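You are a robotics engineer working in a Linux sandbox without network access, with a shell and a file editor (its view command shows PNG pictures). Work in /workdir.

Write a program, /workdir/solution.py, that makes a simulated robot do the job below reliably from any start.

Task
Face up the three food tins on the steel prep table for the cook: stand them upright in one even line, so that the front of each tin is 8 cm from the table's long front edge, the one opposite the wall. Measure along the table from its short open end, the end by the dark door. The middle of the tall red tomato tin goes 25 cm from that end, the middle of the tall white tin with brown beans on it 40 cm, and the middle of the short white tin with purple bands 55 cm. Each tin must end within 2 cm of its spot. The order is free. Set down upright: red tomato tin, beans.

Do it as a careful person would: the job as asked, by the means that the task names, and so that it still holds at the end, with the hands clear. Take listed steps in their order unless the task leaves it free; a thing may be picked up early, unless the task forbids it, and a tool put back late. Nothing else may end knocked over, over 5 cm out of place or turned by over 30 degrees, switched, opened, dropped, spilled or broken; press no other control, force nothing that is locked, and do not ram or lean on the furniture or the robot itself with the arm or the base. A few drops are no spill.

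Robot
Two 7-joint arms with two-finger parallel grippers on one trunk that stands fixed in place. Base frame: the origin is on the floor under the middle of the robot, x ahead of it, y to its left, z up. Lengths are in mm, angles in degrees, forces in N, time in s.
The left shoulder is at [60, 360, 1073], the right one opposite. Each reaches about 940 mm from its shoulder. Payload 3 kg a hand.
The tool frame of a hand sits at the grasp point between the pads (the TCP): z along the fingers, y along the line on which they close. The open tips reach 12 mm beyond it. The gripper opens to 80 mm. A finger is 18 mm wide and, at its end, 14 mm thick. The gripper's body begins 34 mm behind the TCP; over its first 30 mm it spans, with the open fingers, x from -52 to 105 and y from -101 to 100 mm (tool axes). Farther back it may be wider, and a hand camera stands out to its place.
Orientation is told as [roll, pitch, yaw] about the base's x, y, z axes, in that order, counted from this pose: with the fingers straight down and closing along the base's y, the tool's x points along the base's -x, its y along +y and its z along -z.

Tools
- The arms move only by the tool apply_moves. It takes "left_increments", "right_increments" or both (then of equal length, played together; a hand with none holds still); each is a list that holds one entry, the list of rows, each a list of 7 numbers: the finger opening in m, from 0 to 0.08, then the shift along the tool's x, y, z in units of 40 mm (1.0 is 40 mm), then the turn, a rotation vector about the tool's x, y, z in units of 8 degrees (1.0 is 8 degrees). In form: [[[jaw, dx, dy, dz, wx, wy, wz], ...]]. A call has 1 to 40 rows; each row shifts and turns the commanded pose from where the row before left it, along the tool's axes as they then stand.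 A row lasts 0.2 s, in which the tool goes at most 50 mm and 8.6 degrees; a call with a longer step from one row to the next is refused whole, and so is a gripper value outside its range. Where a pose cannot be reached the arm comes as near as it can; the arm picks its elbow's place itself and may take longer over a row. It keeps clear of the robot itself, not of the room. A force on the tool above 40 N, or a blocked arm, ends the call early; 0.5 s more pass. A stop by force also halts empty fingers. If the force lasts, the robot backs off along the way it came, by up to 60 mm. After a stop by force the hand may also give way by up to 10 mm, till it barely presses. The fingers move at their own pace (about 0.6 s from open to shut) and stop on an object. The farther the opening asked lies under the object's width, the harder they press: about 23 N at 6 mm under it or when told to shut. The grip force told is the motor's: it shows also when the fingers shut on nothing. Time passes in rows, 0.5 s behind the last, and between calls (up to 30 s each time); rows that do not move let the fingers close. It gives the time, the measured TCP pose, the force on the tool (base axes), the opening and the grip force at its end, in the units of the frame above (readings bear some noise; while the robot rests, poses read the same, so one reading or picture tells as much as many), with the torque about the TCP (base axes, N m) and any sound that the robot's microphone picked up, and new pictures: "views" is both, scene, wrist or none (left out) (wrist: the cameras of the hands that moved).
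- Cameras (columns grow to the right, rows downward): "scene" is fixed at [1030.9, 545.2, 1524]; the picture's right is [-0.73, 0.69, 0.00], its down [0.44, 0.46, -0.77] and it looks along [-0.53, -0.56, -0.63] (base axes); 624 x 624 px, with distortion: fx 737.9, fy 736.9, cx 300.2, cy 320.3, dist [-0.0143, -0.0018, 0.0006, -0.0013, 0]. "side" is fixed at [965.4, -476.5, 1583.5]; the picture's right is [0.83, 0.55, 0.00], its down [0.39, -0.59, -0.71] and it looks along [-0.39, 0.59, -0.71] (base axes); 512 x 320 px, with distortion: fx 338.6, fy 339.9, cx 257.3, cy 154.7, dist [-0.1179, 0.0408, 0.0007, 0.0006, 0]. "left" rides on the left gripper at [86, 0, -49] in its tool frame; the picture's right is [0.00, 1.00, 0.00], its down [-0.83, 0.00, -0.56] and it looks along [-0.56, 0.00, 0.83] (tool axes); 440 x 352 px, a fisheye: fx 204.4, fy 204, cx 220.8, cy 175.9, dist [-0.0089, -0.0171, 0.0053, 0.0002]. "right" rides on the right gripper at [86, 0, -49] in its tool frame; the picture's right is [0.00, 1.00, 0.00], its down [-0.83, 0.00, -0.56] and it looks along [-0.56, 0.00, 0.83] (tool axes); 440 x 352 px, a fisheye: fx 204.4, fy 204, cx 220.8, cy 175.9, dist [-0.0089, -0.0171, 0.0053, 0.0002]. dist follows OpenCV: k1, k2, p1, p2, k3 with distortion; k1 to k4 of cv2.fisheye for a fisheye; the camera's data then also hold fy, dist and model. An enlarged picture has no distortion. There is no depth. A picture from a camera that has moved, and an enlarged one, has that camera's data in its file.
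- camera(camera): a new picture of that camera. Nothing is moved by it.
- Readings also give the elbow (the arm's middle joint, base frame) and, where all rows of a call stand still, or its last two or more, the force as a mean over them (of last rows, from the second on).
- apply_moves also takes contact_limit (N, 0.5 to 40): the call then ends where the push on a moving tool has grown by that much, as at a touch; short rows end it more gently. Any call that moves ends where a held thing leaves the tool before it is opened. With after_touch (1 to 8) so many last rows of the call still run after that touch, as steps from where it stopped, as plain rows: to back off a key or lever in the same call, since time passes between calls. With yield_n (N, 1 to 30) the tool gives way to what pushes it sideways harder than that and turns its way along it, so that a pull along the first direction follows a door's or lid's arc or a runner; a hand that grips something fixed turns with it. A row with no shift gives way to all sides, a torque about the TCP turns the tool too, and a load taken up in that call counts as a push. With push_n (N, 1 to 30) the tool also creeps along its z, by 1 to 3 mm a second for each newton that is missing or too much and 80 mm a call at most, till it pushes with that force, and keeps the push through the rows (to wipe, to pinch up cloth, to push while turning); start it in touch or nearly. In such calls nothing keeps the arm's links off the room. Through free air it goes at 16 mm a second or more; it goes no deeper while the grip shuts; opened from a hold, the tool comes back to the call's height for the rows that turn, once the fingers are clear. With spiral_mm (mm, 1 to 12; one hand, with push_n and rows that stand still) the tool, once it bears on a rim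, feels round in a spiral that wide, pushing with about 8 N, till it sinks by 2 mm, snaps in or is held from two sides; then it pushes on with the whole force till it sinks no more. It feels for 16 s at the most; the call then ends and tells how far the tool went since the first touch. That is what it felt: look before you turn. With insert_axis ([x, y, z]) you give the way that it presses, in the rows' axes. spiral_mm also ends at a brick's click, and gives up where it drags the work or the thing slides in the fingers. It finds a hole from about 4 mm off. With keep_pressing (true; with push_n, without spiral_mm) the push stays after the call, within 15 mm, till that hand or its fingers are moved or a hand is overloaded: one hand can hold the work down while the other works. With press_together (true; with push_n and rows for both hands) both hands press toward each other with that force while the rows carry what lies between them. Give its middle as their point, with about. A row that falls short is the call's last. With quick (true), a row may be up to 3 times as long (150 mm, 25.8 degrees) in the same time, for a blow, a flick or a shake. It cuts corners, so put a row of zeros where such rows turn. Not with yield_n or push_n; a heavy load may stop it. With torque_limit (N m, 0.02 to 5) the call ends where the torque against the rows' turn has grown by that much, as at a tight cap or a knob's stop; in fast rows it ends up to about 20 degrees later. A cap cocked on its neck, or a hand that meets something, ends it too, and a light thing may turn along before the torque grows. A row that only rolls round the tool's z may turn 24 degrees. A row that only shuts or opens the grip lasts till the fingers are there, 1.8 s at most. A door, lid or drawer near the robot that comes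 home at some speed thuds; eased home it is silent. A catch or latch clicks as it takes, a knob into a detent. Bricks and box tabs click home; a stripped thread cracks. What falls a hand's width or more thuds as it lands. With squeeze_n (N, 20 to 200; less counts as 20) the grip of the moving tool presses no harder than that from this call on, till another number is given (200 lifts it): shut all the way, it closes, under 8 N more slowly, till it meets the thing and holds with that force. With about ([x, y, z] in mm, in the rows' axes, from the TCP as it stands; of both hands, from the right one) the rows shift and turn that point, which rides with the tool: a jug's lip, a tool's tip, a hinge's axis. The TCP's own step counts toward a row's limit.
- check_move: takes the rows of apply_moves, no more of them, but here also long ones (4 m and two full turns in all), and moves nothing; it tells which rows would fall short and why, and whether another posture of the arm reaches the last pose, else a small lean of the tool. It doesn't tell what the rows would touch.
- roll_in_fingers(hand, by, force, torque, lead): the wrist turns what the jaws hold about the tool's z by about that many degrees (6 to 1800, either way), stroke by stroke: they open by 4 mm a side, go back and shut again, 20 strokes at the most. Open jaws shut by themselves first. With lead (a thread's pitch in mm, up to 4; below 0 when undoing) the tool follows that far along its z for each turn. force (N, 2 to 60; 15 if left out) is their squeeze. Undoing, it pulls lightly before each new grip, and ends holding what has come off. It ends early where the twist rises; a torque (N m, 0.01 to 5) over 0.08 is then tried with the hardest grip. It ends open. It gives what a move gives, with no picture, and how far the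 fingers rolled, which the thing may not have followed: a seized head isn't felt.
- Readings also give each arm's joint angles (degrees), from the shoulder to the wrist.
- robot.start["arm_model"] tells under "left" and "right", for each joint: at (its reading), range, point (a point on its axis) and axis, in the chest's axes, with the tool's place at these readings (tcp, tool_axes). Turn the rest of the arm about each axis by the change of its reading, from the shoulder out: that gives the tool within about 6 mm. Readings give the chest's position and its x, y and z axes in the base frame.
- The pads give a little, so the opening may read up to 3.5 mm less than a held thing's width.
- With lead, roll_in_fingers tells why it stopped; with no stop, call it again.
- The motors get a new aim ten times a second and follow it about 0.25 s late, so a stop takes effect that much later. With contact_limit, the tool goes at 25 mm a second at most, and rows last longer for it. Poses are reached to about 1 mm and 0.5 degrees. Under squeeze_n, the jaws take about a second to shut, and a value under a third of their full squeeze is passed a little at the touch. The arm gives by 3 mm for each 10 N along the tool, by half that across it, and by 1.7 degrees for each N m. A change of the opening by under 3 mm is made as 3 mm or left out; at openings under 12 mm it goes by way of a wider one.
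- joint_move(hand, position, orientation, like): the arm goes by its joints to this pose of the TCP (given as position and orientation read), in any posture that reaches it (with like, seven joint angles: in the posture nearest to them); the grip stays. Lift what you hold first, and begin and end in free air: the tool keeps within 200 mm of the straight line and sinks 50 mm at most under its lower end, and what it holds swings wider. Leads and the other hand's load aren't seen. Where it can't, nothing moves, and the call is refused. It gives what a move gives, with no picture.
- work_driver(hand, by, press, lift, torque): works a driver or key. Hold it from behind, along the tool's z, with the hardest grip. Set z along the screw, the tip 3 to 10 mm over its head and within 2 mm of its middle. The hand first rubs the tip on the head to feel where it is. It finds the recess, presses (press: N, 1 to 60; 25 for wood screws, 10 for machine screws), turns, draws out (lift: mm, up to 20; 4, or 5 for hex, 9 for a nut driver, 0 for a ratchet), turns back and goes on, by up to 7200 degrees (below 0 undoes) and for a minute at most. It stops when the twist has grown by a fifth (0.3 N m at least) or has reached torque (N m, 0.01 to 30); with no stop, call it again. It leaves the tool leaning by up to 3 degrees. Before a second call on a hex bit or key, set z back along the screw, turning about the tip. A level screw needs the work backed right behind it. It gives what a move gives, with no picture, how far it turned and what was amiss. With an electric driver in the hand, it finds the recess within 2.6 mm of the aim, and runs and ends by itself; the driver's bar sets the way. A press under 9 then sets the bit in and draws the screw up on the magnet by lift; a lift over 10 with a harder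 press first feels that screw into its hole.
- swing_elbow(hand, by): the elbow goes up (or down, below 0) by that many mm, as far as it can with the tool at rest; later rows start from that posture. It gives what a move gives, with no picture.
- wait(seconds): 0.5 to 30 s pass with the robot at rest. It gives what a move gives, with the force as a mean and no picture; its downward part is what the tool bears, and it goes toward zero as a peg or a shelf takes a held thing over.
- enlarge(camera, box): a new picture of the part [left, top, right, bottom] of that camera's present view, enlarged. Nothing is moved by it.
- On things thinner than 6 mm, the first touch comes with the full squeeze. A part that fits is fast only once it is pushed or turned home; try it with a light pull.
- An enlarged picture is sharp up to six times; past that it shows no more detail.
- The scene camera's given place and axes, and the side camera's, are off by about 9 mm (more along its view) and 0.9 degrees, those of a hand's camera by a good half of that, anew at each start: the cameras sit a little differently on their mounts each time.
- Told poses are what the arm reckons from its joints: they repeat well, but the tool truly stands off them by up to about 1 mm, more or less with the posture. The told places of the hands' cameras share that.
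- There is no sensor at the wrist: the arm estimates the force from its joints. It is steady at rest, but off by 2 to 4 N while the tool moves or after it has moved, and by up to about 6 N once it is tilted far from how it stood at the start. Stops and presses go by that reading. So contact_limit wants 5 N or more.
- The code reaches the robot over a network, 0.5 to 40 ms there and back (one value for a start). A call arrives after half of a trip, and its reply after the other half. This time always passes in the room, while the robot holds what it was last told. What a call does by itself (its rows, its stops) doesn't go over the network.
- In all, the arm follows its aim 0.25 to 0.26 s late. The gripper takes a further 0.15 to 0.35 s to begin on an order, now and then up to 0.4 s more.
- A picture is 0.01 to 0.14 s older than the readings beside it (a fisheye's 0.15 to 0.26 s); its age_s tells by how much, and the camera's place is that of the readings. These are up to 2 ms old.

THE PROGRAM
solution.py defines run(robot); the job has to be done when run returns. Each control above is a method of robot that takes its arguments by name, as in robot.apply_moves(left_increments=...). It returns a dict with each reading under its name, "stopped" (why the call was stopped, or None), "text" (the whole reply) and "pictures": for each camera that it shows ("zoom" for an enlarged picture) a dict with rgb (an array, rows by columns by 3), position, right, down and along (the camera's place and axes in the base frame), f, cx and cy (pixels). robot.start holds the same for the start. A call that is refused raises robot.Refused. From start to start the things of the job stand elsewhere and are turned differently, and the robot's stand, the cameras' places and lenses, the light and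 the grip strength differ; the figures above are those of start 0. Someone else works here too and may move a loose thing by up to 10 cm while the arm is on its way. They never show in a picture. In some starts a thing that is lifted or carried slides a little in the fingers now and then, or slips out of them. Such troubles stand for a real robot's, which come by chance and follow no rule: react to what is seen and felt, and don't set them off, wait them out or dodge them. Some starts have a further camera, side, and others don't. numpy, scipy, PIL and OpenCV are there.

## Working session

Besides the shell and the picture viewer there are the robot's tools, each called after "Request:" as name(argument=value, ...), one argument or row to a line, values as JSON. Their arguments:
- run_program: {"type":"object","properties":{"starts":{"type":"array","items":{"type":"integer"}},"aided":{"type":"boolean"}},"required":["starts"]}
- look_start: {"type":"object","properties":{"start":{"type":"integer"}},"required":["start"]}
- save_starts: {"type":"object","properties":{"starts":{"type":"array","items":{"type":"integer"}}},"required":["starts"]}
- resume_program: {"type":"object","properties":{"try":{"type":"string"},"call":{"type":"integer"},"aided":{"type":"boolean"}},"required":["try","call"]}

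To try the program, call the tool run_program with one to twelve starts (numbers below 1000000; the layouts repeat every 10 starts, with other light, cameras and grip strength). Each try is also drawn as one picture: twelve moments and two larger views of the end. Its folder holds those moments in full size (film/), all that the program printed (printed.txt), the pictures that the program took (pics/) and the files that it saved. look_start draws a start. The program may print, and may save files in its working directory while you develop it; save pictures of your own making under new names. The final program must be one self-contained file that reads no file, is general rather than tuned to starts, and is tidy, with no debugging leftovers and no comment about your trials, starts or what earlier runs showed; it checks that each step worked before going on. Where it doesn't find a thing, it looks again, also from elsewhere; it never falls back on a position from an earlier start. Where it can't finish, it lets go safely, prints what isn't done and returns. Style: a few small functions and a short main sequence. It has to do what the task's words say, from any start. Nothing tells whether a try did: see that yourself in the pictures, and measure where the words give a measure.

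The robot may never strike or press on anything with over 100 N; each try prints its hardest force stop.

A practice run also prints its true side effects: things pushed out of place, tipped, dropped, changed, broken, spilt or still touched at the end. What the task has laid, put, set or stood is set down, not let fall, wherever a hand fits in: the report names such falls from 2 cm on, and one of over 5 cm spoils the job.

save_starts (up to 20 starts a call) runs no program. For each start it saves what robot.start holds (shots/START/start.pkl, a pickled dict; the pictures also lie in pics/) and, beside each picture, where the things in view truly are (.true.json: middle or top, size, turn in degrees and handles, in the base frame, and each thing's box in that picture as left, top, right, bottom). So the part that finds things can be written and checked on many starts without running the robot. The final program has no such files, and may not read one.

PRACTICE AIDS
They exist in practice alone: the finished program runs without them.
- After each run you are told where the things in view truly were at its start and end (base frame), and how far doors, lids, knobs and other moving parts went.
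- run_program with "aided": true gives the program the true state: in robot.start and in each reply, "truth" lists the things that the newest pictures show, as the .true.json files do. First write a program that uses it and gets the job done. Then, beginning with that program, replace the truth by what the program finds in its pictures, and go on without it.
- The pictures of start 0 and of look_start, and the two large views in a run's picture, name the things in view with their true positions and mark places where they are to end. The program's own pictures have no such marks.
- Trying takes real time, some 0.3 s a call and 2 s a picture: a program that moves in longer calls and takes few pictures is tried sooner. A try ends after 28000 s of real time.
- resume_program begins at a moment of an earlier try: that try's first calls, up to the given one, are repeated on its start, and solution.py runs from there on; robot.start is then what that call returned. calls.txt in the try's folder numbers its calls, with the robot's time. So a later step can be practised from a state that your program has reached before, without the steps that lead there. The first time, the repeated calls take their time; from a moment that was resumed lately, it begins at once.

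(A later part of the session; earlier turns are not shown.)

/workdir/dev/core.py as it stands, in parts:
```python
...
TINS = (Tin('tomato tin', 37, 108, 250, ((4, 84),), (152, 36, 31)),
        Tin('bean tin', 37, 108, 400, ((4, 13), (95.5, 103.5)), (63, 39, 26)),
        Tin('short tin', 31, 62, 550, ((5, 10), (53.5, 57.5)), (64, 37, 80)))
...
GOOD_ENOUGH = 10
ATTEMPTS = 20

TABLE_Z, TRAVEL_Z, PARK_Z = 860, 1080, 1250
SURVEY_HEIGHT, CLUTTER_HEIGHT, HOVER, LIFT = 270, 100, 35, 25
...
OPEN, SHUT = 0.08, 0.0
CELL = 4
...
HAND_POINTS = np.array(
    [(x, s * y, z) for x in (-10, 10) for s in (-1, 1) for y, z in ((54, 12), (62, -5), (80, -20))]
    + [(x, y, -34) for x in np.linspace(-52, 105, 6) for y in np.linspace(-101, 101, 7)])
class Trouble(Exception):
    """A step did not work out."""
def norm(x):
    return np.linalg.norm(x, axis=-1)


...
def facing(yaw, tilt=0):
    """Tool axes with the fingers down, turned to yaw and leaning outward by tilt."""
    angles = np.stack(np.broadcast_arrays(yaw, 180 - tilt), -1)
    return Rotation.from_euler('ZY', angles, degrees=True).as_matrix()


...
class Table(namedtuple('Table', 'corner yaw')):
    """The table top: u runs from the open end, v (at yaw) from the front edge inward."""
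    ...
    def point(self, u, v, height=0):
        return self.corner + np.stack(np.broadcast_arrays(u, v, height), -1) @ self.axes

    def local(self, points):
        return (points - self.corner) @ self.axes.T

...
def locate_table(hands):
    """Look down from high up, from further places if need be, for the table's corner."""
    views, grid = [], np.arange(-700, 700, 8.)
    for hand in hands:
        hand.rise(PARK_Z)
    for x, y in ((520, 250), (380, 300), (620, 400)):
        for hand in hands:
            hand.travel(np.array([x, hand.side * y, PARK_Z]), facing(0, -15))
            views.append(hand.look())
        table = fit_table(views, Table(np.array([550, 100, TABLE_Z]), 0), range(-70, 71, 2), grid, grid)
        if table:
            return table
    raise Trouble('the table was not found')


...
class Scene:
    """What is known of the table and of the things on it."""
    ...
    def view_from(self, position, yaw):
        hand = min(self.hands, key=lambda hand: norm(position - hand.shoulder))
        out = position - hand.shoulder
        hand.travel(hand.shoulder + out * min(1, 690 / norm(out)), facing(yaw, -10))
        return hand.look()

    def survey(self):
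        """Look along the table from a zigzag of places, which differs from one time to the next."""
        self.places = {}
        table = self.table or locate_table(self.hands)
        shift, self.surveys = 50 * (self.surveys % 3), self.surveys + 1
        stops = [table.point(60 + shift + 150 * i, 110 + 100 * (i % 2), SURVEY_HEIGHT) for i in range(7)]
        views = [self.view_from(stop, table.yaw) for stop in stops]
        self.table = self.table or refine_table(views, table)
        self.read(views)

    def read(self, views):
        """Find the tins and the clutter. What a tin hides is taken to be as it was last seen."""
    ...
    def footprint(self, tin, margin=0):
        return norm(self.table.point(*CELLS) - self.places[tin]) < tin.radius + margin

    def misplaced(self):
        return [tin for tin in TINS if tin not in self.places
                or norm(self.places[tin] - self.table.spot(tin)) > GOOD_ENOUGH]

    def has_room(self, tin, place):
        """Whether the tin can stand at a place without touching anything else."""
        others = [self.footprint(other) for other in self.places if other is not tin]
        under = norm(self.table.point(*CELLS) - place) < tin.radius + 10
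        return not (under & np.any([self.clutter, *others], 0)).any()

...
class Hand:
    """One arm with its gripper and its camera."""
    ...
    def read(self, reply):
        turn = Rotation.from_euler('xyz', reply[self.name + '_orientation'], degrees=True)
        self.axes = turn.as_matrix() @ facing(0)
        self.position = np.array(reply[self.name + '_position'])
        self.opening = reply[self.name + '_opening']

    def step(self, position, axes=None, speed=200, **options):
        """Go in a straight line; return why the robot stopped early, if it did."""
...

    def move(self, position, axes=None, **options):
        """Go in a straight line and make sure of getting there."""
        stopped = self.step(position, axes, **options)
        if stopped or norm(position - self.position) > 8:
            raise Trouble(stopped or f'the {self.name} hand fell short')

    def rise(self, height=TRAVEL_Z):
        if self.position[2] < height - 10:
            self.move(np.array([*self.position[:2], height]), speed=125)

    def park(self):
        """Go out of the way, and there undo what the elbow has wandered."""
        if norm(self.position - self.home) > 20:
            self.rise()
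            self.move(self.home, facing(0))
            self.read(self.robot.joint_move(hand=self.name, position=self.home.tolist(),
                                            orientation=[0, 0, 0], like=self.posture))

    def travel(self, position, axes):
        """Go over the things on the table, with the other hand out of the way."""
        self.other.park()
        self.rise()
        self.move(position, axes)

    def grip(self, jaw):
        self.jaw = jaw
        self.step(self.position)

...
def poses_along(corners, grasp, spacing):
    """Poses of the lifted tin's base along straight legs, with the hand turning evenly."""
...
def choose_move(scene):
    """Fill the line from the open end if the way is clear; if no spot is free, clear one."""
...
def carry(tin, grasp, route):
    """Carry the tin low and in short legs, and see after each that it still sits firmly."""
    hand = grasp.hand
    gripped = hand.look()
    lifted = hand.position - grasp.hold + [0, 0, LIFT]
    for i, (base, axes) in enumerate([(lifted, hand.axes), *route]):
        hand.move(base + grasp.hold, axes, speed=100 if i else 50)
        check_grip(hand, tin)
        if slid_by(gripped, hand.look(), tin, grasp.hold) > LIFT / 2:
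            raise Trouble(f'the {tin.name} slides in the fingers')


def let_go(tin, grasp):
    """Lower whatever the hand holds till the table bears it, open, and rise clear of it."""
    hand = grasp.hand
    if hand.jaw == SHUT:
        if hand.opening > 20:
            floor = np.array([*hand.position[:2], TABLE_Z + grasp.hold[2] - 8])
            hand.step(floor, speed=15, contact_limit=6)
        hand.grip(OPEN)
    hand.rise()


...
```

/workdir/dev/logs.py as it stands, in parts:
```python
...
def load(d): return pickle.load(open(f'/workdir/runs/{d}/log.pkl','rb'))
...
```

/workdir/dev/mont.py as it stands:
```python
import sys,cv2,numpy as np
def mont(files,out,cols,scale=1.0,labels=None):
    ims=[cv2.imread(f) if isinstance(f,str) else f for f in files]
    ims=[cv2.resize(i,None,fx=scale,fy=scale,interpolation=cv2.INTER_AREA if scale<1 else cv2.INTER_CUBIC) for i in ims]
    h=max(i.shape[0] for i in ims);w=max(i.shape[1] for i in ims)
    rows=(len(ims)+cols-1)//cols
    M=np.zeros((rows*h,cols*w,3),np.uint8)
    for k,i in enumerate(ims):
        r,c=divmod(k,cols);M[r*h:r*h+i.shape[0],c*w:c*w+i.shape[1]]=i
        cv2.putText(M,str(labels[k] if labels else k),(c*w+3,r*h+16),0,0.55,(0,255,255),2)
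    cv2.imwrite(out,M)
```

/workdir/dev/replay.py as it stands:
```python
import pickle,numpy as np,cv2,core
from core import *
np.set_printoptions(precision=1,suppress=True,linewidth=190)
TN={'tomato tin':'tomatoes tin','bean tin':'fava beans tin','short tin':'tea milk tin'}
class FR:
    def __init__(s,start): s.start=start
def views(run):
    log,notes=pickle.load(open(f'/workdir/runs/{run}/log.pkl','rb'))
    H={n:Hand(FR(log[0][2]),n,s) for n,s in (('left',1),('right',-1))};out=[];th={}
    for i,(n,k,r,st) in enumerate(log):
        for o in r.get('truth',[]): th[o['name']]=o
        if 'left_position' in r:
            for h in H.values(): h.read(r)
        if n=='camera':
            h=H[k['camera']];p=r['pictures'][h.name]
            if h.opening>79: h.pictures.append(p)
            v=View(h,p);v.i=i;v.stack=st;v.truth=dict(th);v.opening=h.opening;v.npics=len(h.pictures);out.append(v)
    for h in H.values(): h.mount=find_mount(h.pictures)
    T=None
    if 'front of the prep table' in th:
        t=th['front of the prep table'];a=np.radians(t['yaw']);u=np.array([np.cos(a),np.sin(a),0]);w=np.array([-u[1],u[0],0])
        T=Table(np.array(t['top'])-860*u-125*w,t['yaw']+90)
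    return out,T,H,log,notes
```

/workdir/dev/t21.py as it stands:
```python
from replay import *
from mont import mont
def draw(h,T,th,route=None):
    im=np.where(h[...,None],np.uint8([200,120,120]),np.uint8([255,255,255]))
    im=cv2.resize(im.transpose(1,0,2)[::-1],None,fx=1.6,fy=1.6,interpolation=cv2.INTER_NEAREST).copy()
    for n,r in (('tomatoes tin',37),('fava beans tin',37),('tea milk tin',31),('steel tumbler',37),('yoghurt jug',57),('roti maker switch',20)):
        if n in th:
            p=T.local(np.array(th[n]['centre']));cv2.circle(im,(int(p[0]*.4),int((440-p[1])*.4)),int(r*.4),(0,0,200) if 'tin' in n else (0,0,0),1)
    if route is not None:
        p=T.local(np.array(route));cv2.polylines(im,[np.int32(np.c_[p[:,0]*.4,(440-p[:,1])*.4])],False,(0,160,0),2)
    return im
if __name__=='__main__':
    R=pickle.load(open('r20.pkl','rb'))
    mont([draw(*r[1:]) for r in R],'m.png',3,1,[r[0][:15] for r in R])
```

```bash
cd /workdir/dev && cp core.py core_v2.py && python - <<'EOF'
s=open('core.py').read()
def rep(a,b):
    global s
    assert s.count(a)==1,a
    s=s.replace(a,b)
rep('''    for hand in hands:
        hand.rise(PARK_Z)
''','')
rep('''    def move(self, position, axes=None, **options):
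        """Go in a straight line and make sure of getting there."""
        stopped = self.step(position, axes, **options)
        if stopped or norm(position - self.position) > 8:
            raise Trouble(stopped or f'the {self.name} hand fell short')

    def rise(self, height=TRAVEL_Z):
        if self.position[2] < height - 10:
            self.move(np.array([*self.position[:2], height]), speed=125)
''','''    def move(self, position, axes=None, slack=8, **options):
        """Go in a straight line and make sure of getting there."""
        stopped = self.step(position, axes, **options)
        if stopped or norm(position - self.position) > slack:
            raise Trouble(stopped or f'the {self.name} hand fell short')

    def rise(self):
        if self.position[2] < TRAVEL_Z - 20:
            self.move(np.array([*self.position[:2], TRAVEL_Z]), slack=20, speed=125)
''')
rep("            self.move(self.home, facing(0))\n","            self.move(self.home, facing(0), slack=150)\n")
rep('''        self.places = {}
        table = self.table or locate_table(self.hands)
        shift, self.surveys = 50 * (self.surveys % 3), self.surveys + 1
        stops = [table.point(60 + shift + 150 * i, 110 + 100 * (i % 2), SURVEY_HEIGHT) for i in range(7)]
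        views = [self.view_from(stop, table.yaw) for stop in stops]
''','''        count, self.surveys, self.places = self.surveys, self.surveys + 1, {}
        for hand in self.hands:
            hand.park()
        table, steps = self.table or locate_table(self.hands), np.arange(7)
        stops = table.point(60 + 50 * (count % 3) + 150 * steps, 110 + 100 * ((steps + count) % 2))
        views = [self.view_from(stop + [0, 0, SURVEY_HEIGHT], table.yaw) for stop in stops]
''')
rep('''    hand = grasp.hand
    if hand.jaw == SHUT:
        if hand.opening > 20:
            floor = np.array([*hand.position[:2], TABLE_Z + grasp.hold[2] - 8])
            hand.step(floor, speed=15, contact_limit=6)
        hand.grip(OPEN)
    hand.rise()
''','''    hand = grasp.hand
    hand.grip(hand.jaw)  # fingers that have lost the tin may still be closing
    if hand.jaw == SHUT and hand.opening > 5:
        floor = np.array([*hand.position[:2], TABLE_Z + grasp.hold[2] - 8])
        hand.step(floor, speed=15, contact_limit=6)
        hand.grip(OPEN)
    hand.rise()
    hand.grip(OPEN)
''')
rep('def let_go(tin, grasp):','def let_go(grasp):')
rep('        let_go(tin, grasp)','        let_go(grasp)')
rep('grasp.hold) > LIFT / 2','grasp.hold) > LIFT / 3')
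rep('ATTEMPTS = 20','ATTEMPTS = 24')
open('core.py','w').write(s)
EOF
awk 'length>104{print FILENAME": "FNR": "length}' core.py; wc -l core.py; python -m pyflakes core.py 2>&1 | head; sed -n '/^# -* the tins/,$p' core.py
```

```text
core.py: 369: 112
core.py: 570: 107
636 core.py
python3.13: No module named pyflakes
# ---------------------------------------------------------------- the tins

def on_tin(view, bases, radius, angle, height):
    """Points of upright cylinders on the bases, with the angle counted from the camera's side."""
    x, y, _ = (view.eye - bases).T
    angle = angle + np.arctan2(y, x)[:, None, None]
    offsets = np.broadcast_arrays(radius * np.cos(angle), radius * np.sin(angle), height)
    return bases[:, None, None] + np.stack(offsets, -1)


def side_angle(view, tin, bases):
    """Half the angle of the tin's side that the camera sees."""
    distance = norm((view.eye - bases)[:, :2])
    return np.arccos(tin.radius / np.maximum(distance, tin.radius))[:, None, None]


def sight(view, tin, bases):
    """How much a view counts for a tin at each base: the nearer, the more."""
    lids = bases + [0, 0, tin.height]
    seen = view.project(lids)[1] & (norm((lids - view.eye)[..., :2]) < 330)
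    return seen / (norm(lids - view.eye) / 300) ** 2


def outline_match(view, tin, bases):
    """How well the rim, the lid's rings, the label's bands and the two flanks show."""
    halves = 1.44 * SPREAD + [[0], [np.pi]]
    side, label = side_angle(view, tin, bases), tin.radius - 0.7
    rings = tin.radius * np.array([[0.55], [0.55], [0.77], [0.77]])
    parts = ((tin.radius, halves, tin.height),
             (rings, np.tile(halves, (2, 1)), tin.height - 2),
             (label, 0.85 * side * SPREAD, np.reshape(tin.bands, (-1, 1))),
             (label, side * [[-1], [1]], tin.height * (0.5 + 0.4 * SPREAD)))
    return np.mean([view.follows(on_tin(view, bases, *part)) for part in parts], 0)


def shape_match(views, tin, bases):
    """The outline's match at each base, pooled over the views."""
    total, weights = np.zeros(bases.shape[:-1]), 0.5
    for view in views:
        weight = sight(view, tin, bases)
        if weight.any():
            total[weight > 0] += weight[weight > 0] * outline_match(view, tin, bases[weight > 0])
        weights = weights + weight
    return total / weights


def unwrap(view, tin, bases):
    """The colours on the near side of a tin at each base, in rows 2 mm apart."""
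    angles = 0.75 * side_angle(view, tin, bases) * SPREAD
    points = on_tin(view, bases, tin.radius - 0.7, angles, np.arange(2., tin.height + 1, 2)[:, None])
    return sample(view.colours, view.project(points)[0])


def label_match(views, tin, base):
    """How much of the tin's own colour its bands show against the rest of the label."""
    heights = np.arange(2., tin.height + 1, 2)
    banded = np.any([(heights > low - 5) & (heights < high + 5) for low, high in tin.bands], 0)
    hue = np.log(np.add(tin.colour, 12))
    hue -= hue.mean()
    total, weights = 0, 1e-3
    for view in views:
        tint = unwrap(view, tin, base[None])[0].mean(1) @ hue / (hue @ hue)
        out = view.eye - base
        slant = np.arctan2(norm(out[:2]) - tin.radius, out[2] - tin.height)
        weight = sight(view, tin, base) * np.clip(slant, 0, 1) ** 2
        total += weight * 2 * (tint[banded] - np.median(tint[~banded])).sum() / np.diff(tin.bands).sum()
        weights += weight
    return total / weights


def find_tin(views, tin, grid, least, allowed=True):
    """The base of the tin, searched for on a grid of places, or None if nothing fits well enough."""
    scores = allowed * shape_match(views, tin, grid)
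    peaks = np.where(scores == ndimage.maximum_filter(scores, 9), scores, 0)
    found = None
    for base in grid.reshape(-1, 3)[np.argsort(-peaks, None)[:6]]:
        for step in (1.2, 0.3):
            tried = base + square(3 * step, step) @ np.eye(2, 3)
            shapes = shape_match(views, tin, tried)
            base = tried[shapes.argmax()]
        label = label_match(views, tin, base)
        score = shapes.max() + min(label, 0.3)
        if label > 0.05 and score > least:
            found, least = base, score
    return found


def slid_by(before, now, tin, hold):
    """How far the held tin has sunk in the fingers from one view to another."""
    drops = np.arange(0., LIFT + 5)
    first = unwrap(before, tin, (before.position - hold)[None])
    later = unwrap(now, tin, now.position - hold - drops[:, None] * [0, 0, 1])
    first, later = (ndimage.gaussian_filter1d(label, 1, 1, order=1) for label in (first, later))
    return drops[abs(later - first).mean((1, 2, 3)).argmin()]


class Scene:
    """What is known of the table and of the things on it."""

    def __init__(self, hands):
        self.hands, self.places, self.surveys = hands, {}, 0
        self.table, self.clutter = None, True

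    def view_from(self, position, yaw):
        hand = min(self.hands, key=lambda hand: norm(position - hand.shoulder))
        out = position - hand.shoulder
        hand.travel(hand.shoulder + out * min(1, 690 / norm(out)), facing(yaw, -10))
        return hand.look()

    def survey(self):
        """Look along the table from a zigzag of places, which differs from one time to the next."""
        count, self.surveys, self.places = self.surveys, self.surveys + 1, {}
        for hand in self.hands:
            hand.park()
        table, steps = self.table or locate_table(self.hands), np.arange(7)
        stops = table.point(60 + 50 * (count % 3) + 150 * steps, 110 + 100 * ((steps + count) % 2))
        views = [self.view_from(stop + [0, 0, SURVEY_HEIGHT], table.yaw) for stop in stops]
        self.table = self.table or refine_table(views, table)
        self.read(views)

    def read(self, views):
        """Find the tins and the clutter. What a tin hides is taken to be as it was last seen."""
        clutter = map_clutter(views, self.table)
        for tin in TINS:
            room = ~np.any([self.footprint(other, tin.radius - 8) for other in self.places], 0)
            place = find_tin(views, tin, self.table.point(*CELLS), 0.45, room)
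            if place is not None:
                self.places[tin] = place
                clutter &= ~self.footprint(tin, 12) & (self.clutter | ~self.footprint(tin, tin.height))
        self.clutter = ndimage.binary_opening(clutter, iterations=2)

    def footprint(self, tin, margin=0):
        return norm(self.table.point(*CELLS) - self.places[tin]) < tin.radius + margin

    def misplaced(self):
        return [tin for tin in TINS if tin not in self.places
                or norm(self.places[tin] - self.table.spot(tin)) > GOOD_ENOUGH]

    def has_room(self, tin, place):
        """Whether the tin can stand at a place without touching anything else."""
        others = [self.footprint(other) for other in self.places if other is not tin]
        under = norm(self.table.point(*CELLS) - place) < tin.radius + 10
        return not (under & np.any([self.clutter, *others], 0)).any()

    def clearance(self, but):
        """A function that gives the distance from points to all things but one tin.

        Clutter close to that tin is mostly the patch that it hides, where only low things fit.
        """
        heights = self.clutter * np.where(self.footprint(but, 0.8 * but.height), but.height / 2, CLUTTER_HEIGHT)
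        for tin in set(self.places) - {but}:
            heights = np.maximum(heights, tin.height * self.footprint(tin))
        room = ndimage.distance_transform_edt(heights[..., None] <= np.arange(0, 160, CELL), CELL)

        def distance(points):
            cells = np.moveaxis(self.table.local(points) / CELL, -1, 0)
            return ndimage.map_coordinates(room, cells, order=1, mode='nearest')
        return distance


# ---------------------------------------------------------------- the arms

class Hand:
    """One arm with its gripper and its camera."""

    def __init__(self, robot, name, side):
        self.robot, self.name, self.side = robot, name, side
        self.shoulder = np.array([60, 360 * side, 1073])
        self.home = np.array([300, 480 * side, PARK_Z])
        self.jaw, self.other = OPEN, None
        self.mount, self.pictures = MOUNT, [robot.start['pictures'][name]]
        self.posture = list(robot.start[name + '_joint angles'])
        self.read(robot.start)

    def read(self, reply):
        turn = Rotation.from_euler('xyz', reply[self.name + '_orientation'], degrees=True)
        self.axes = turn.as_matrix() @ facing(0)
        self.position = np.array(reply[self.name + '_position'])
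        self.opening = reply[self.name + '_opening']

    def step(self, position, axes=None, speed=200, **options):
        """Go in a straight line; return why the robot stopped early, if it did."""
        shift = position - self.position
        turn = Rotation.from_matrix(self.axes.T @ (self.axes if axes is None else axes)).as_rotvec()
        count = int(min(40, max(norm(shift) / (0.2 * speed), np.degrees(norm(turn)) / 8) + 1))
        rows = []
        for i in range(count):
            now = self.axes @ Rotation.from_rotvec(turn * i / count).as_matrix()
            rows.append([self.jaw, *(shift @ now / count / 40).tolist(),
                         *(np.degrees(turn) / count / 8).tolist()])
        reply = self.robot.apply_moves(**{self.name + '_increments': [rows]}, **options)
        self.read(reply)
        return reply['stopped']

    def move(self, position, axes=None, slack=8, **options):
        """Go in a straight line and make sure of getting there."""
        stopped = self.step(position, axes, **options)
        if stopped or norm(position - self.position) > slack:
            raise Trouble(stopped or f'the {self.name} hand fell short')

    def rise(self):
        if self.position[2] < TRAVEL_Z - 20:
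            self.move(np.array([*self.position[:2], TRAVEL_Z]), slack=20, speed=125)

    def park(self):
        """Go out of the way, and there undo what the elbow has wandered."""
        if norm(self.position - self.home) > 20:
            self.rise()
            self.move(self.home, facing(0), slack=150)
            self.read(self.robot.joint_move(hand=self.name, position=self.home.tolist(),
                                            orientation=[0, 0, 0], like=self.posture))

    def travel(self, position, axes):
        """Go over the things on the table, with the other hand out of the way."""
        self.other.park()
        self.rise()
        self.move(position, axes)

    def grip(self, jaw):
        self.jaw = jaw
        self.step(self.position)

    def look(self):
        self.read(self.robot.wait(seconds=0.5))
        picture = self.robot.camera(camera=self.name)['pictures'][self.name]
        if self.jaw == OPEN and self.opening > 79:
            self.pictures.append(picture)
            self.mount = find_mount(self.pictures)
        return View(self, picture)

    def reaches(self, positions, axes):
        """Whether the wrist stays within the arm's length at these poses."""
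        fingers = axes[..., 2]
        flange = positions - 207 * fingers - self.shoulder
        along = (flange * fingers).sum(-1)
        across = np.sqrt(norm(flange) ** 2 - along ** 2)
        return np.hypot(along, across - 88) < 700

    def heading(self, place):
        return np.degrees(np.arctan2(*(place - self.shoulder)[1::-1]))


# ---------------------------------------------------------------- planning

# hold: from the tin's base up to the grasp point; route: the poses of that base on the way
Grasp = namedtuple('Grasp', 'cost hand tilt hold first_yaw last_yaw')
Move = namedtuple('Move', 'cost tin grasp route')


def cheapest(options):
    return min(options, key=lambda option: option[0])


def crowding(distances):
    """A cost that grows as the nearest thing comes closer than 25 mm."""
    squeeze = np.maximum(25 - distances, 0) ** 2 / 10
    return squeeze.max(-1) + squeeze.mean(-1)


def pose_cost(hand, positions, axes, distance):
    points = positions[..., None, :] + HAND_POINTS @ np.swapaxes(axes, -1, -2)
    return np.where(hand.reaches(positions, axes), crowding(distance(points)), np.inf)


def plan_grasp(hands, tin, start, goal, distance):
    """The hand, its lean, and its turns at the start and at the goal that leave the most room."""
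    grasps, turns = [], np.arange(-90, 91, 7.5)
    for hand, tilt in product(hands, range(0, 31, 5)):
        lean = np.radians(tilt)
        hold = np.array([0, 0, tin.height + 3 - (30 - tin.radius * np.sin(lean)) / np.cos(lean)])
        cost, yaws = 0.7 * tilt, []
        for place in (start, goal):
            axes = facing(hand.heading(place) + turns, tilt)
            costs = pose_cost(hand, place + hold, axes, distance) + 0.05 * abs(turns)
            costs[~hand.reaches(np.array([*place[:2], TRAVEL_Z]), axes)] = np.inf
            cost += costs.min() + norm(place - hand.shoulder) / 100
            yaws.append(hand.heading(place) + turns[costs.argmin()])
        grasps.append(Grasp(cost, hand, tilt, hold, *yaws))
    return cheapest(grasps)


def poses_along(corners, grasp, spacing):
    """Poses of the lifted tin's base along straight legs, with the hand turning evenly."""
    legs = [np.linspace(a, b, int(norm(b - a) / spacing) + 2)[1:]
            for a, b in zip(corners, corners[1:]) if norm(b - a) > 1]
    bases = np.concatenate([corners[:1], *legs])
    gone = np.cumsum(norm(np.diff(bases, axis=0)))
    yaws = np.interp(gone, [0, gone[-1]], [grasp.first_yaw, grasp.last_yaw])
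    return bases[1:] + [0, 0, LIFT], facing(yaws, grasp.tilt), gone[-1]


def plan_route(table, tin, grasp, start, goal, distance):
    """The cost and the poses of the best way: straight, or over a lane along the table."""
    first, last = table.local(start)[0], table.local(goal)[0]
    around = tin.radius * facing(np.arange(0, 360, 15))[:, :, 0]
    ways, routes = [(0, [start, goal])], []
    for lane, a, b in product(range(55, 260, 10), (0, 0.2, 0.4), (0.6, 0.8, 1)):
        vias = table.point(first + np.array([a, b]) * (last - first), lane)
        ways.append((2 + max(0, 90 - lane) / 4, [start, *vias, goal]))
    for extra, corners in ways:
        bases, axes, length = poses_along(corners, grasp, 10)
        costs = pose_cost(grasp.hand, bases + grasp.hold, axes, distance)
        costs += 2 * crowding(distance(bases[:, None] + around))
        routes.append((extra + length * (1 + costs.mean()) / 20, corners))
    cost, corners = cheapest(routes)
    return cost, list(zip(*poses_along(corners, grasp, 110)[:2]))


def plan_move(scene, tin, wait):
    """A move to the tin's spot, or to a halt where it waits or changes hands."""
    table, start, distance = scene.table, scene.places[tin], scene.clearance(but=tin)
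    spots = np.array([table.spot(other) for other in TINS])
    goal = table.spot(tin)

    def grasp_for(here, there):
        return plan_grasp(scene.hands, tin, here, there, distance)

    if wait or np.isinf(grasp_for(start, goal).cost):
        halts = [table.point(u, v) for u in range(300, 900, 50) for v in (80, 130, 180)]
        halts = [halt for halt in halts if scene.has_room(tin, halt) and norm(halt - start) > 50
                 and not (wait and norm(spots - halt).min() < 100)]
        if not halts:
            return Move(np.inf, tin, None, None)
        goal = min(halts, key=lambda halt: grasp_for(start, halt).cost + grasp_for(halt, goal).cost)
    grasp = grasp_for(start, goal)
    cost, route = plan_route(table, tin, grasp, start, goal, distance)
    return Move(grasp.cost + cost + 300 * TINS.index(tin), tin, grasp, route)


def choose_move(scene):
    """Fill the line from the open end if the way is clear; if no spot is free, clear one."""
    tins = [tin for tin in scene.misplaced() if tin in scene.places]
    ready = [tin for tin in tins if scene.has_room(tin, scene.table.spot(tin))]
    blocking = [tin for tin in tins if any(norm(scene.places[tin] - scene.table.spot(other)) < 100
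                                           for other in tins if other is not tin)]
    moves = [plan_move(scene, tin, wait=not ready) for tin in ready or blocking]
    if not moves or np.isinf(cheapest(moves).cost):
        raise Trouble('a tin is not found, out of reach or has no room')
    return cheapest(moves)


# ---------------------------------------------------------------- handling a tin

def line_up(table, tin, grasp, expected):
    """Hover over the tin until a fresh picture shows it centred between the fingers."""
    hand, aim, axes = grasp.hand, expected, facing(grasp.first_yaw, grasp.tilt)
    hand.travel(np.array([*aim[:2], TRAVEL_Z]), axes)
    for _ in range(4):
        hand.move(aim + [0, 0, tin.height + HOVER], axes, contact_limit=10)
        u, v, _ = table.local(aim)
        place = find_tin([hand.look()], tin, table.point(*np.ogrid[u - 18:u + 19:2, v - 18:v + 19:2]), 0.8)
        if place is None or norm(place - expected) > 18:
            break
        if norm(place - aim) < 2.5:
            return place
        aim = place
    raise Trouble(f'the {tin.name} is not where it was seen')


def check_grip(hand, tin):
    if abs(hand.opening - 2 * tin.radius) > 4:
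        raise Trouble(f'the {tin.name} is not in the fingers')


def carry(tin, grasp, route):
    """Carry the tin low and in short legs, and see after each that it still sits firmly."""
    hand = grasp.hand
    gripped = hand.look()
    lifted = hand.position - grasp.hold + [0, 0, LIFT]
    for i, (base, axes) in enumerate([(lifted, hand.axes), *route]):
        hand.move(base + grasp.hold, axes, speed=100 if i else 50)
        check_grip(hand, tin)
        if slid_by(gripped, hand.look(), tin, grasp.hold) > LIFT / 3:
            raise Trouble(f'the {tin.name} slides in the fingers')


def let_go(grasp):
    """Lower whatever the hand holds till the table bears it, open, and rise clear of it."""
    hand = grasp.hand
    hand.grip(hand.jaw)  # fingers that have lost the tin may still be closing
    if hand.jaw == SHUT and hand.opening > 5:
        floor = np.array([*hand.position[:2], TABLE_Z + grasp.hold[2] - 8])
        hand.step(floor, speed=15, contact_limit=6)
        hand.grip(OPEN)
    hand.rise()
    hand.grip(OPEN)


def move_tin(scene, move):
    tin, grasp, hand = move.tin, move.grasp, move.grasp.hand
    place = line_up(scene.table, tin, grasp, scene.places.pop(tin))
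    try:
        hand.move(place + grasp.hold, contact_limit=8)
        hand.grip(SHUT)
        check_grip(hand, tin)
        carry(tin, grasp, move.route)
    finally:
        let_go(grasp)


def run(robot):
    left, right = hands = Hand(robot, 'left', 1), Hand(robot, 'right', -1)
    left.other, right.other = right, left
    scene = Scene(hands)
    for _ in range(ATTEMPTS):
        try:
            scene.survey()
            if not scene.misplaced():
                break
            move_tin(scene, choose_move(scene))
        except (Trouble, robot.Refused) as trouble:
            print('Looking again:', trouble)
    for hand in hands:
        with suppress(Trouble, robot.Refused):
            hand.park()
    undone = [tin.name for tin in scene.misplaced()]
    print('Not in place: ' + ', '.join(undone) if undone else 'All three tins stand in line.')
```

```bash
cd /workdir/dev && cat > t29.py <<'EOF'
from t21 import *
import sys,warnings
from multiprocessing import Pool
warnings.simplefilter('error')
def one(a):
    s,mode=a
    log,notes=pickle.load(open(f'/workdir/runs/008_start{s}/log.pkl','rb'))
    H=[Hand(FR(log[0][2]),n,k) for n,k in (('left',1),('right',-1))];T=Table(*notes[0]['table'])
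    clutter=notes[-1]['clutter'].copy();clutter[:,:230//CELL]=False
    rng=np.random.default_rng(s);out=[]
    for trial in range(12 if mode=='near' else 6):
        sc=Scene(H);sc.table=T;sc.clutter=clutter
        for tin in TINS:
            while True:
                if mode=='near':
                    ang=rng.uniform(0,6.3);p=notes[0]['places'][tin.name]+(rng.uniform(40,100) if TINS.index(tin)==trial%3 else 0)*np.array([np.cos(ang),np.sin(ang),0])
                    sc.places={t:notes[0]['places'][t.name] for t in TINS if t is not tin}|sc.places
                    if TINS.index(tin)!=trial%3: break
                else: p=T.point(rng.uniform(200,750),rng.uniform(60,230))
                if T.local(p)[1]>50 and sc.has_room(tin,p): break
            sc.places[tin]=p
        txt=f'{s} {mode} '+' '.join(str(T.local(sc.places[t])[:2].round()) for t in TINS);worst=(99,);n=0
        try:
            while sc.misplaced() and n<9:
                m=choose_move(sc);g=m.grasp;n+=1
                others=[t for t in TINS if t is not m.tin]
                heights=np.max([t.height*sc.footprint(t) for t in others]+[30*clutter],0)
                room=ndimage.distance_transform_edt(heights[...,None]<=np.arange(0,160,CELL),CELL)
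                dist=lambda P:ndimage.map_coordinates(room,np.moveaxis(T.local(P)/CELL,-1,0),order=1,mode='nearest')
                start=sc.places[m.tin];goal=m.route[-1][0]-[0,0,LIFT]
                bases,axes,_=poses_along([start]+[r[0]-[0,0,LIFT] for r in m.route],g,5)
                bases=np.r_[[start],bases,[goal]];axes=np.r_[[facing(g.first_yaw,g.tilt)],axes,axes[-1:]]
                dh=dist((bases+g.hold)[:,None]+HAND_POINTS@axes.swapaxes(-1,-2)).min()
                dt=dist(bases[:,None]+m.tin.radius*facing(np.arange(0,360,10))[:,:,0]).min()
                worst=min(worst,(round(min(dh,dt)),m.tin.name,'hand' if dh<dt else 'tin',g.tilt,round(m.cost)))
                sc.places[m.tin]=goal
        except Trouble as e: txt+=' TROUBLE'
        out.append((txt,n,worst))
    return out
if __name__=='__main__':
    cv2.setNumThreads(1)
    with Pool(2) as P: R=sum(P.map(one,[(s,sys.argv[1]) for s in range(30,40)],1),[])
    print(len(R),'moves',np.bincount([r[1] for r in R]));print(*[r for r in R if 'TROUBLE' in r[0] or r[1]>5 or r[2][0]<8],sep='\n')
EOF
time python t29.py near; time python t29.py any
```

```text
120 moves [  0   0   4 115   1]
('30 near [654. 157.] [459. 310.] [789.  99.] TROUBLE', 2, (66, 'tomato tin', 'hand', 20, 50))
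('31 near [588. 187.] [417. 209.] [807. 202.] TROUBLE', 2, (21, 'bean tin', 'hand', 5, 326))
('32 near [723. 194.] [420. 231.] [987. 128.] TROUBLE', 2, (24, 'tomato tin', 'tin', 10, 48))
('32 near [723. 194.] [420. 231.] [973. 132.] TROUBLE', 2, (24, 'tomato tin', 'tin', 10, 48))
60 moves [ 0  0  1 53  6]
('30 any [330. 133.] [251. 161.] [630. 207.]', 4, (0, 'tomato tin', 'tin', 0, 1573))
('30 any [380.  79.] [419. 161.] [338. 169.]', 3, (0, 'short tin', 'hand', 0, 1650))
('30 any [696. 126.] [463. 190.] [286. 162.]', 3, (0, 'short tin', 'hand', 5, 1680))
('30 any [655. 214.] [548. 175.] [364.  88.]', 4, (0, 'bean tin', 'tin', 0, 1041))
('31 any [697.  72.] [570. 140.] [228.  90.]', 3, (0, 'short tin', 'hand', 0, 1768))
('31 any [433.  78.] [357. 111.] [211. 203.]', 3, (0, 'short tin', 'hand', 0, 1826))
('32 any [732. 174.] [374. 152.] [531. 215.]', 3, (5, 'short tin', 'hand', 0, 687))
('32 any [205. 138.] [647. 224.] [289.  71.]', 3, (0, 'short tin', 'hand', 0, 1833))
('32 any [282. 116.] [401. 161.] [226. 217.]', 3, (0, 'short tin', 'hand', 0, 1644))
('32 any [565. 151.] [743. 133.] [364. 187.]', 3, (0, 'short tin', 'hand', 0, 1274))
('33 any [616. 152.] [311. 148.] [333.  68.]', 3, (0, 'short tin', 'tin', 0, 1811))
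('33 any [713. 129.] [315. 103.] [336. 197.]', 3, (0, 'short tin', 'hand', 0, 1299))
('33 any [656. 197.] [346. 110.] [496. 181.]', 3, (6, 'tomato tin', 'tin', 0, 271))
('34 any [202. 208.] [334. 171.] [466. 194.]', 3, (0, 'short tin', 'hand', 0, 967))
('34 any [701.  80.] [413. 217.] [250. 113.]', 3, (0, 'short tin', 'hand', 0, 1826))
('34 any [569. 167.] [358. 183.] [204. 205.]', 3, (0, 'short tin', 'hand', 5, 1827))
('34 any [521.  63.] [360. 126.] [470. 220.]', 3, (0, 'short tin', 'hand', 30, 1060))
('35 any [386. 138.] [253.  60.] [449. 214.]', 4, (0, 'short tin', 'hand', 0, 1098))
('35 any [646. 214.] [647.  88.] [738. 121.]', 3, (2, 'tomato tin', 'hand', 30, 119))
('35 any [319.  73.] [585.  85.] [262. 175.]', 3, (0, 'short tin', 'hand', 30, 1459))
('35 any [657. 140.] [263.  71.] [352. 203.]', 3, (0, 'short tin', 'hand', 0, 1312))
('36 any [494. 209.] [335.  84.] [348. 189.]', 3, (0, 'short tin', 'hand', 0, 1294))
('36 any [419. 132.] [291.  75.] [221. 210.]', 4, (0, 'short tin', 'hand', 0, 1704))
('36 any [694. 218.] [387. 129.] [309.  87.]', 3, (0, 'short tin', 'tin', 15, 1465))
('37 any [739.  71.] [301.  78.] [667. 179.]', 3, (6, 'short tin', 'hand', 30, 697))
('37 any [335.  82.] [589.  93.] [355. 180.]', 3, (0, 'short tin', 'hand', 0, 1379))
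('37 any [236. 113.] [479. 167.] [419. 229.]', 3, (0, 'short tin', 'hand', 0, 1093))
('37 any [622.  61.] [382.  63.] [400. 195.]', 3, (0, 'short tin', 'hand', 30, 1230))
('37 any [411.  65.] [344. 117.] [511. 190.]', 3, (0, 'tomato tin', 'tin', 10, 801))
('38 any [659. 144.] [441. 142.] [274.  73.]', 3, (0, 'short tin', 'hand', 0, 1908))
('38 any [605. 174.] [419. 149.] [320. 202.]', 3, (0, 'short tin', 'hand', 0, 1362))
('38 any [487. 166.] [550.  93.] [273. 159.]', 3, (0, 'short tin', 'tin', 30, 1302))
('38 any [269. 111.] [704. 199.] [456. 225.]', 3, (0, 'short tin', 'hand', 10, 1133))
('39 any [621. 172.] [317.  99.] [511. 226.]', 3, (0, 'short tin', 'hand', 30, 997))
('39 any [637.  80.] [340. 130.] [627. 197.]', 3, (6, 'tomato tin', 'hand', 10, 305))Exception ignored in: <_io.FileIO name='/workdir/runs/008_start31/log.pkl' mode='rb' closefd=True>
Traceback (most recent call last):
  File "/workdir/dev/t29.py", line 7, in one
    log,notes=pickle.load(open(f'/workdir/runs/008_start{s}/log.pkl','rb'))
ResourceWarning: unclosed file <_io.BufferedReader name='/workdir/runs/008_start31/log.pkl'>
Exception ignored in: <_io.FileIO name='/workdir/runs/008_start30/log.pkl' mode='rb' closefd=True>
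Traceback (most recent call last):
  File "/workdir/dev/t29.py", line 7, in one
    log,notes=pickle.load(open(f'/workdir/runs/008_start{s}/log.pkl','rb'))
ResourceWarning: unclosed file <_io.BufferedReader name='/workdir/runs/008_start30/log.pkl'>
Exception ignored in: <_io.FileIO name='/workdir/runs/008_start32/log.pkl' mode='rb' closefd=True>
Traceback (most recent call last):
  File "/workdir/dev/t29.py", line 7, in one
    log,notes=pickle.load(open(f'/workdir/runs/008_start{s}/log.pkl','rb'))
ResourceWarning: unclosed file <_io.BufferedReader name='/workdir/runs/008_start32/log.pkl'>
Exception ignored in: <_io.FileIO name='/workdir/runs/008_start33/log.pkl' mode='rb' closefd=True>
Traceback (most recent call last):
  File "/workdir/dev/t29.py", line 7, in one
    log,notes=pickle.load(open(f'/workdir/runs/008_start{s}/log.pkl','rb'))
ResourceWarning: unclosed file <_io.BufferedReader name='/workdir/runs/008_start33/log.pkl'>
Exception ignored in: <_io.FileIO name='/workdir/runs/008_start34/log.pkl' mode='rb' closefd=True>
Traceback (most recent call last):
  File "/workdir/dev/t29.py", line 7, in one
    log,notes=pickle.load(open(f'/workdir/runs/008_start{s}/log.pkl','rb'))
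ResourceWarning: unclosed file <_io.BufferedReader name='/workdir/runs/008_start34/log.pkl'>
Exception ignored in: <_io.FileIO name='/workdir/runs/008_start35/log.pkl' mode='rb' closefd=True>
Traceback (most recent call last):
  File "/workdir/dev/t29.py", line 7, in one
    log,notes=pickle.load(open(f'/workdir/runs/008_start{s}/log.pkl','rb'))
ResourceWarning: unclosed file <_io.BufferedReader name='/workdir/runs/008_start35/log.pkl'>
Exception ignored in: <_io.FileIO name='/workdir/runs/008_start36/log.pkl' mode='rb' closefd=True>
Traceback (most recent call last):
  File "/workdir/dev/t29.py", line 7, in one
    log,notes=pickle.load(open(f'/workdir/runs/008_start{s}/log.pkl','rb'))
ResourceWarning: unclosed file <_io.BufferedReader name='/workdir/runs/008_start36/log.pkl'>
Exception ignored in: <_io.FileIO name='/workdir/runs/008_start37/log.pkl' mode='rb' closefd=True>
Traceback (most recent call last):
  File "/workdir/dev/t29.py", line 7, in one
    log,notes=pickle.load(open(f'/workdir/runs/008_start{s}/log.pkl','rb'))
ResourceWarning: unclosed file <_io.BufferedReader name='/workdir/runs/008_start37/log.pkl'>
Exception ignored in: <_io.FileIO name='/workdir/runs/008_start38/log.pkl' mode='rb' closefd=True>
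Traceback (most recent call last):
  File "/workdir/dev/t29.py", line 7, in one
    log,notes=pickle.load(open(f'/workdir/runs/008_start{s}/log.pkl','rb'))
ResourceWarning: unclosed file <_io.BufferedReader name='/workdir/runs/008_start38/log.pkl'>
Exception ignored in: <_io.FileIO name='/workdir/runs/008_start39/log.pkl' mode='rb' closefd=True>
Traceback (most recent call last):
  File "/workdir/dev/t29.py", line 7, in one
    log,notes=pickle.load(open(f'/workdir/runs/008_start{s}/log.pkl','rb'))
ResourceWarning: unclosed file <_io.BufferedReader name='/workdir/runs/008_start39/log.pkl'>

real	1m50.659s
user	3m19.994s
sys	0m7.426s
Exception ignored in: <_io.FileIO name='/workdir/runs/008_start30/log.pkl' mode='rb' closefd=True>
Traceback (most recent call last):
  File "/workdir/dev/t29.py", line 7, in one
    log,notes=pickle.load(open(f'/workdir/runs/008_start{s}/log.pkl','rb'))
ResourceWarning: unclosed file <_io.BufferedReader name='/workdir/runs/008_start30/log.pkl'>
Exception ignored in: <_io.FileIO name='/workdir/runs/008_start31/log.pkl' mode='rb' closefd=True>
Traceback (most recent call last):
  File "/workdir/dev/t29.py", line 7, in one
    log,notes=pickle.load(open(f'/workdir/runs/008_start{s}/log.pkl','rb'))
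ResourceWarning: unclosed file <_io.BufferedReader name='/workdir/runs/008_start31/log.pkl'>
Exception ignored in: <_io.FileIO name='/workdir/runs/008_start32/log.pkl' mode='rb' closefd=True>
Traceback (most recent call last):
  File "/workdir/dev/t29.py", line 7, in one
    log,notes=pickle.load(open(f'/workdir/runs/008_start{s}/log.pkl','rb'))
ResourceWarning: unclosed file <_io.BufferedReader name='/workdir/runs/008_start32/log.pkl'>
Exception ignored in: <_io.FileIO name='/workdir/runs/008_start33/log.pkl' mode='rb' closefd=True>
Traceback (most recent call last):
  File "/workdir/dev/t29.py", line 7, in one
    log,notes=pickle.load(open(f'/workdir/runs/008_start{s}/log.pkl','rb'))
ResourceWarning: unclosed file <_io.BufferedReader name='/workdir/runs/008_start33/log.pkl'>
Exception ignored in: <_io.FileIO name='/workdir/runs/008_start34/log.pkl' mode='rb' closefd=True>
Traceback (most recent call last):
  File "/workdir/dev/t29.py", line 7, in one
    log,notes=pickle.load(open(f'/workdir/runs/008_start{s}/log.pkl','rb'))
ResourceWarning: unclosed file <_io.BufferedReader name='/workdir/runs/008_start34/log.pkl'>
Exception ignored in: <_io.FileIO name='/workdir/runs/008_start35/log.pkl' mode='rb' closefd=True>
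Traceback (most recent call last):
  File "/workdir/dev/t29.py", line 7, in one
    log,notes=pickle.load(open(f'/workdir/runs/008_start{s}/log.pkl','rb'))
ResourceWarning: unclosed file <_io.BufferedReader name='/workdir/runs/008_start35/log.pkl'>
Exception ignored in: <_io.FileIO name='/workdir/runs/008_start36/log.pkl' mode='rb' closefd=True>
Traceback (most recent call last):
  File "/workdir/dev/t29.py", line 7, in one
    log,notes=pickle.load(open(f'/workdir/runs/008_start{s}/log.pkl','rb'))
ResourceWarning: unclosed file <_io.BufferedReader name='/workdir/runs/008_start36/log.pkl'>
Exception ignored in: <_io.FileIO name='/workdir/runs/008_start37/log.pkl' mode='rb' closefd=True>
Traceback (most recent call last):
  File "/workdir/dev/t29.py", line 7, in one
    log,notes=pickle.load(open(f'/workdir/runs/008_start{s}/log.pkl','rb'))
ResourceWarning: unclosed file <_io.BufferedReader name='/workdir/runs/008_start37/log.pkl'>
Exception ignored in: <_io.FileIO name='/workdir/runs/008_start38/log.pkl' mode='rb' closefd=True>
Traceback (most recent call last):
  File "/workdir/dev/t29.py", line 7, in one
    log,notes=pickle.load(open(f'/workdir/runs/008_start{s}/log.pkl','rb'))
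ResourceWarning: unclosed file <_io.BufferedReader name='/workdir/runs/008_start38/log.pkl'>
Exception ignored in: <_io.FileIO name='/workdir/runs/008_start39/log.pkl' mode='rb' closefd=True>
Traceback (most recent call last):
  File "/workdir/dev/t29.py", line 7, in one
    log,notes=pickle.load(open(f'/workdir/runs/008_start{s}/log.pkl','rb'))
ResourceWarning: unclosed file <_io.BufferedReader name='/workdir/runs/008_start39/log.pkl'>

real	0m53.266s
user	1m36.416s
sys	0m4.144s
```

```bash
cd /workdir/dev && cat > t30.py <<'EOF'
import pickle,glob,numpy as np
np.set_printoptions(precision=0,suppress=True,linewidth=190)
for f in sorted(glob.glob('/workdir/runs/00[678]_*/log.pkl')):
    log,notes=pickle.load(open(f,'rb'));th={}
    for i,(n,k,r,st) in enumerate(log):
        for o in r.get('truth',[]):
            if o['name'].endswith(' tin') and o['name'] in th and 'line_up' in st:
                c=np.array(o['centre']);d=c-th[o['name']]['centre']
                if np.linalg.norm(d)>20: print(f[14:25],i,o['name'],d[:2],c[:2],'reach',round(min(np.hypot(c[0]-60,c[1]-s) for s in (360,-360))))
            th[o['name']]=o
EOF
python t30.py
cat core.py > ../solution.py; cat >> ../solution.py <<'EOF'


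def run(robot):
    left, right = hands = Hand(robot, 'left', 1), Hand(robot, 'right', -1)
    left.other, right.other = right, left
    hand = right
    for tilt in (0, 30, 45):
        axes = facing(0, tilt)
        hand.travel(np.array([600., -360, 1100]), axes)
        out = []
        for x in range(700, 1000, 10):
            p = np.array([x, -360., 1100]); f = p - 207 * axes[:, 2] - hand.shoulder; a = f @ axes[:, 2]
            w = np.hypot(a, np.sqrt(f @ f - a * a) - 88)
            if 690 < w < 730:
                s = hand.step(p, axes)
                out.append((round(w), round(norm(p - hand.position), 1), round(np.degrees(Rotation.from_matrix(axes.T @ hand.axes).magnitude()), 1), s))
        print(tilt, [tuple(map(lambda v: v if not isinstance(v, np.floating) else float(v), o)) for o in out])
        hand.step(np.array([600., -360, 1100]), axes); print(hand.position)
EOF
```

```text
006_start20 36 tomatoes tin [20. 49.] [756. -47.] reach 763
006_start26 68 fava beans tin [29. 78.] [ 559. -234.] reach 515
006_start28 35 tomatoes tin [-24. -94.] [ 693. -181.] reach 658
006_start29 35 tomatoes tin [ 2. 68.] [715.  25.] reach 736
008_start25 41 tomatoes tin [ 8. 65.] [698. -97.] reach 690
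008_start30 92 tomatoes tin [-62.   3.] [637. 148.] reach 615
008_start32 99 fava beans tin [78. 33.] [692. 140.] reach 669
008_start35 41 tomatoes tin [66. 51.] [ 756. -111.] reach 739
008_start37 39 tomatoes tin [76. 17.] [ 816. -110.] reach 796
008_start38 93 fava beans tin [66. 33.] [748.  93.] reach 738
```

Request:
run_program(
  starts=[20],
  aided=true,
)

```text
start 20: the program ran to its end; ended at 33 s after 21 calls; force stops 0; side effects: none; picture: runs/009_start20/film.png
truly, at the start (base frame, mm): tomatoes tin middle [736.0, -96.0, 914.0], turned -155.0 degrees; front of the prep table top [705.0, -300.0, 860.0], turned -90.0 degrees; fava beans tin middle [823.0, 143.0, 914.0], turned 115.0 degrees; tea milk tin middle [679.0, -232.0, 891.0], turned 93.0 degrees; steel tumbler middle [900.0, 300.0, 910.0], turned -90.0 degrees; yoghurt jug middle [909.0, 437.0, 940.0], turned -150.0 degrees
truly, at the end (base frame, mm): tomatoes tin middle [736.0, -96.0, 914.0], turned -155.0 degrees; front of the prep table top [705.0, -300.0, 860.0], turned -90.0 degrees; fava beans tin middle [823.0, 143.0, 914.0], turned 115.0 degrees; tea milk tin middle [679.0, -232.0, 891.0], turned 93.0 degrees; dough ball middle [920.0, -383.0, 881.0]; dough ball middle [919.0, -448.0, 882.0]; tea glass middle [890.0, -565.0, 901.0], turned -90.0 degrees; steel side plate middle [940.0, -415.0, 868.0], turned -90.0 degrees; dough ball middle [977.0, -414.0, 882.0]
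truly, parts that move: citrus press lever turns from 0 (shut) to 98 (open) degrees: 98 at the start, 98 to 98 on the way, 98 at the end
0 [(693, 0.9, 0.0, None), (702, 1.6, 0.1, None), (712, 1.4, 0.0, None), (721, 1.8, 0.0, None)]
[ 600.9 -359.6 1100.7]
30 [(699, 1.8, 0.5, None), (709, 0.2, 0.5, None), (719, 0.4, 0.2, None), (729, 9.0, 0.3, None)]
[ 599.5 -360.2 1100.3]
45 [(690, 0.7, 0.4, None), (700, 0.4, 0.4, None), (710, 0.5, 0.3, None), (720, 1.4, 0.4, None), (730, 11.3, 0.4, None)]
[ 599.6 -357.9 1100.1]
```

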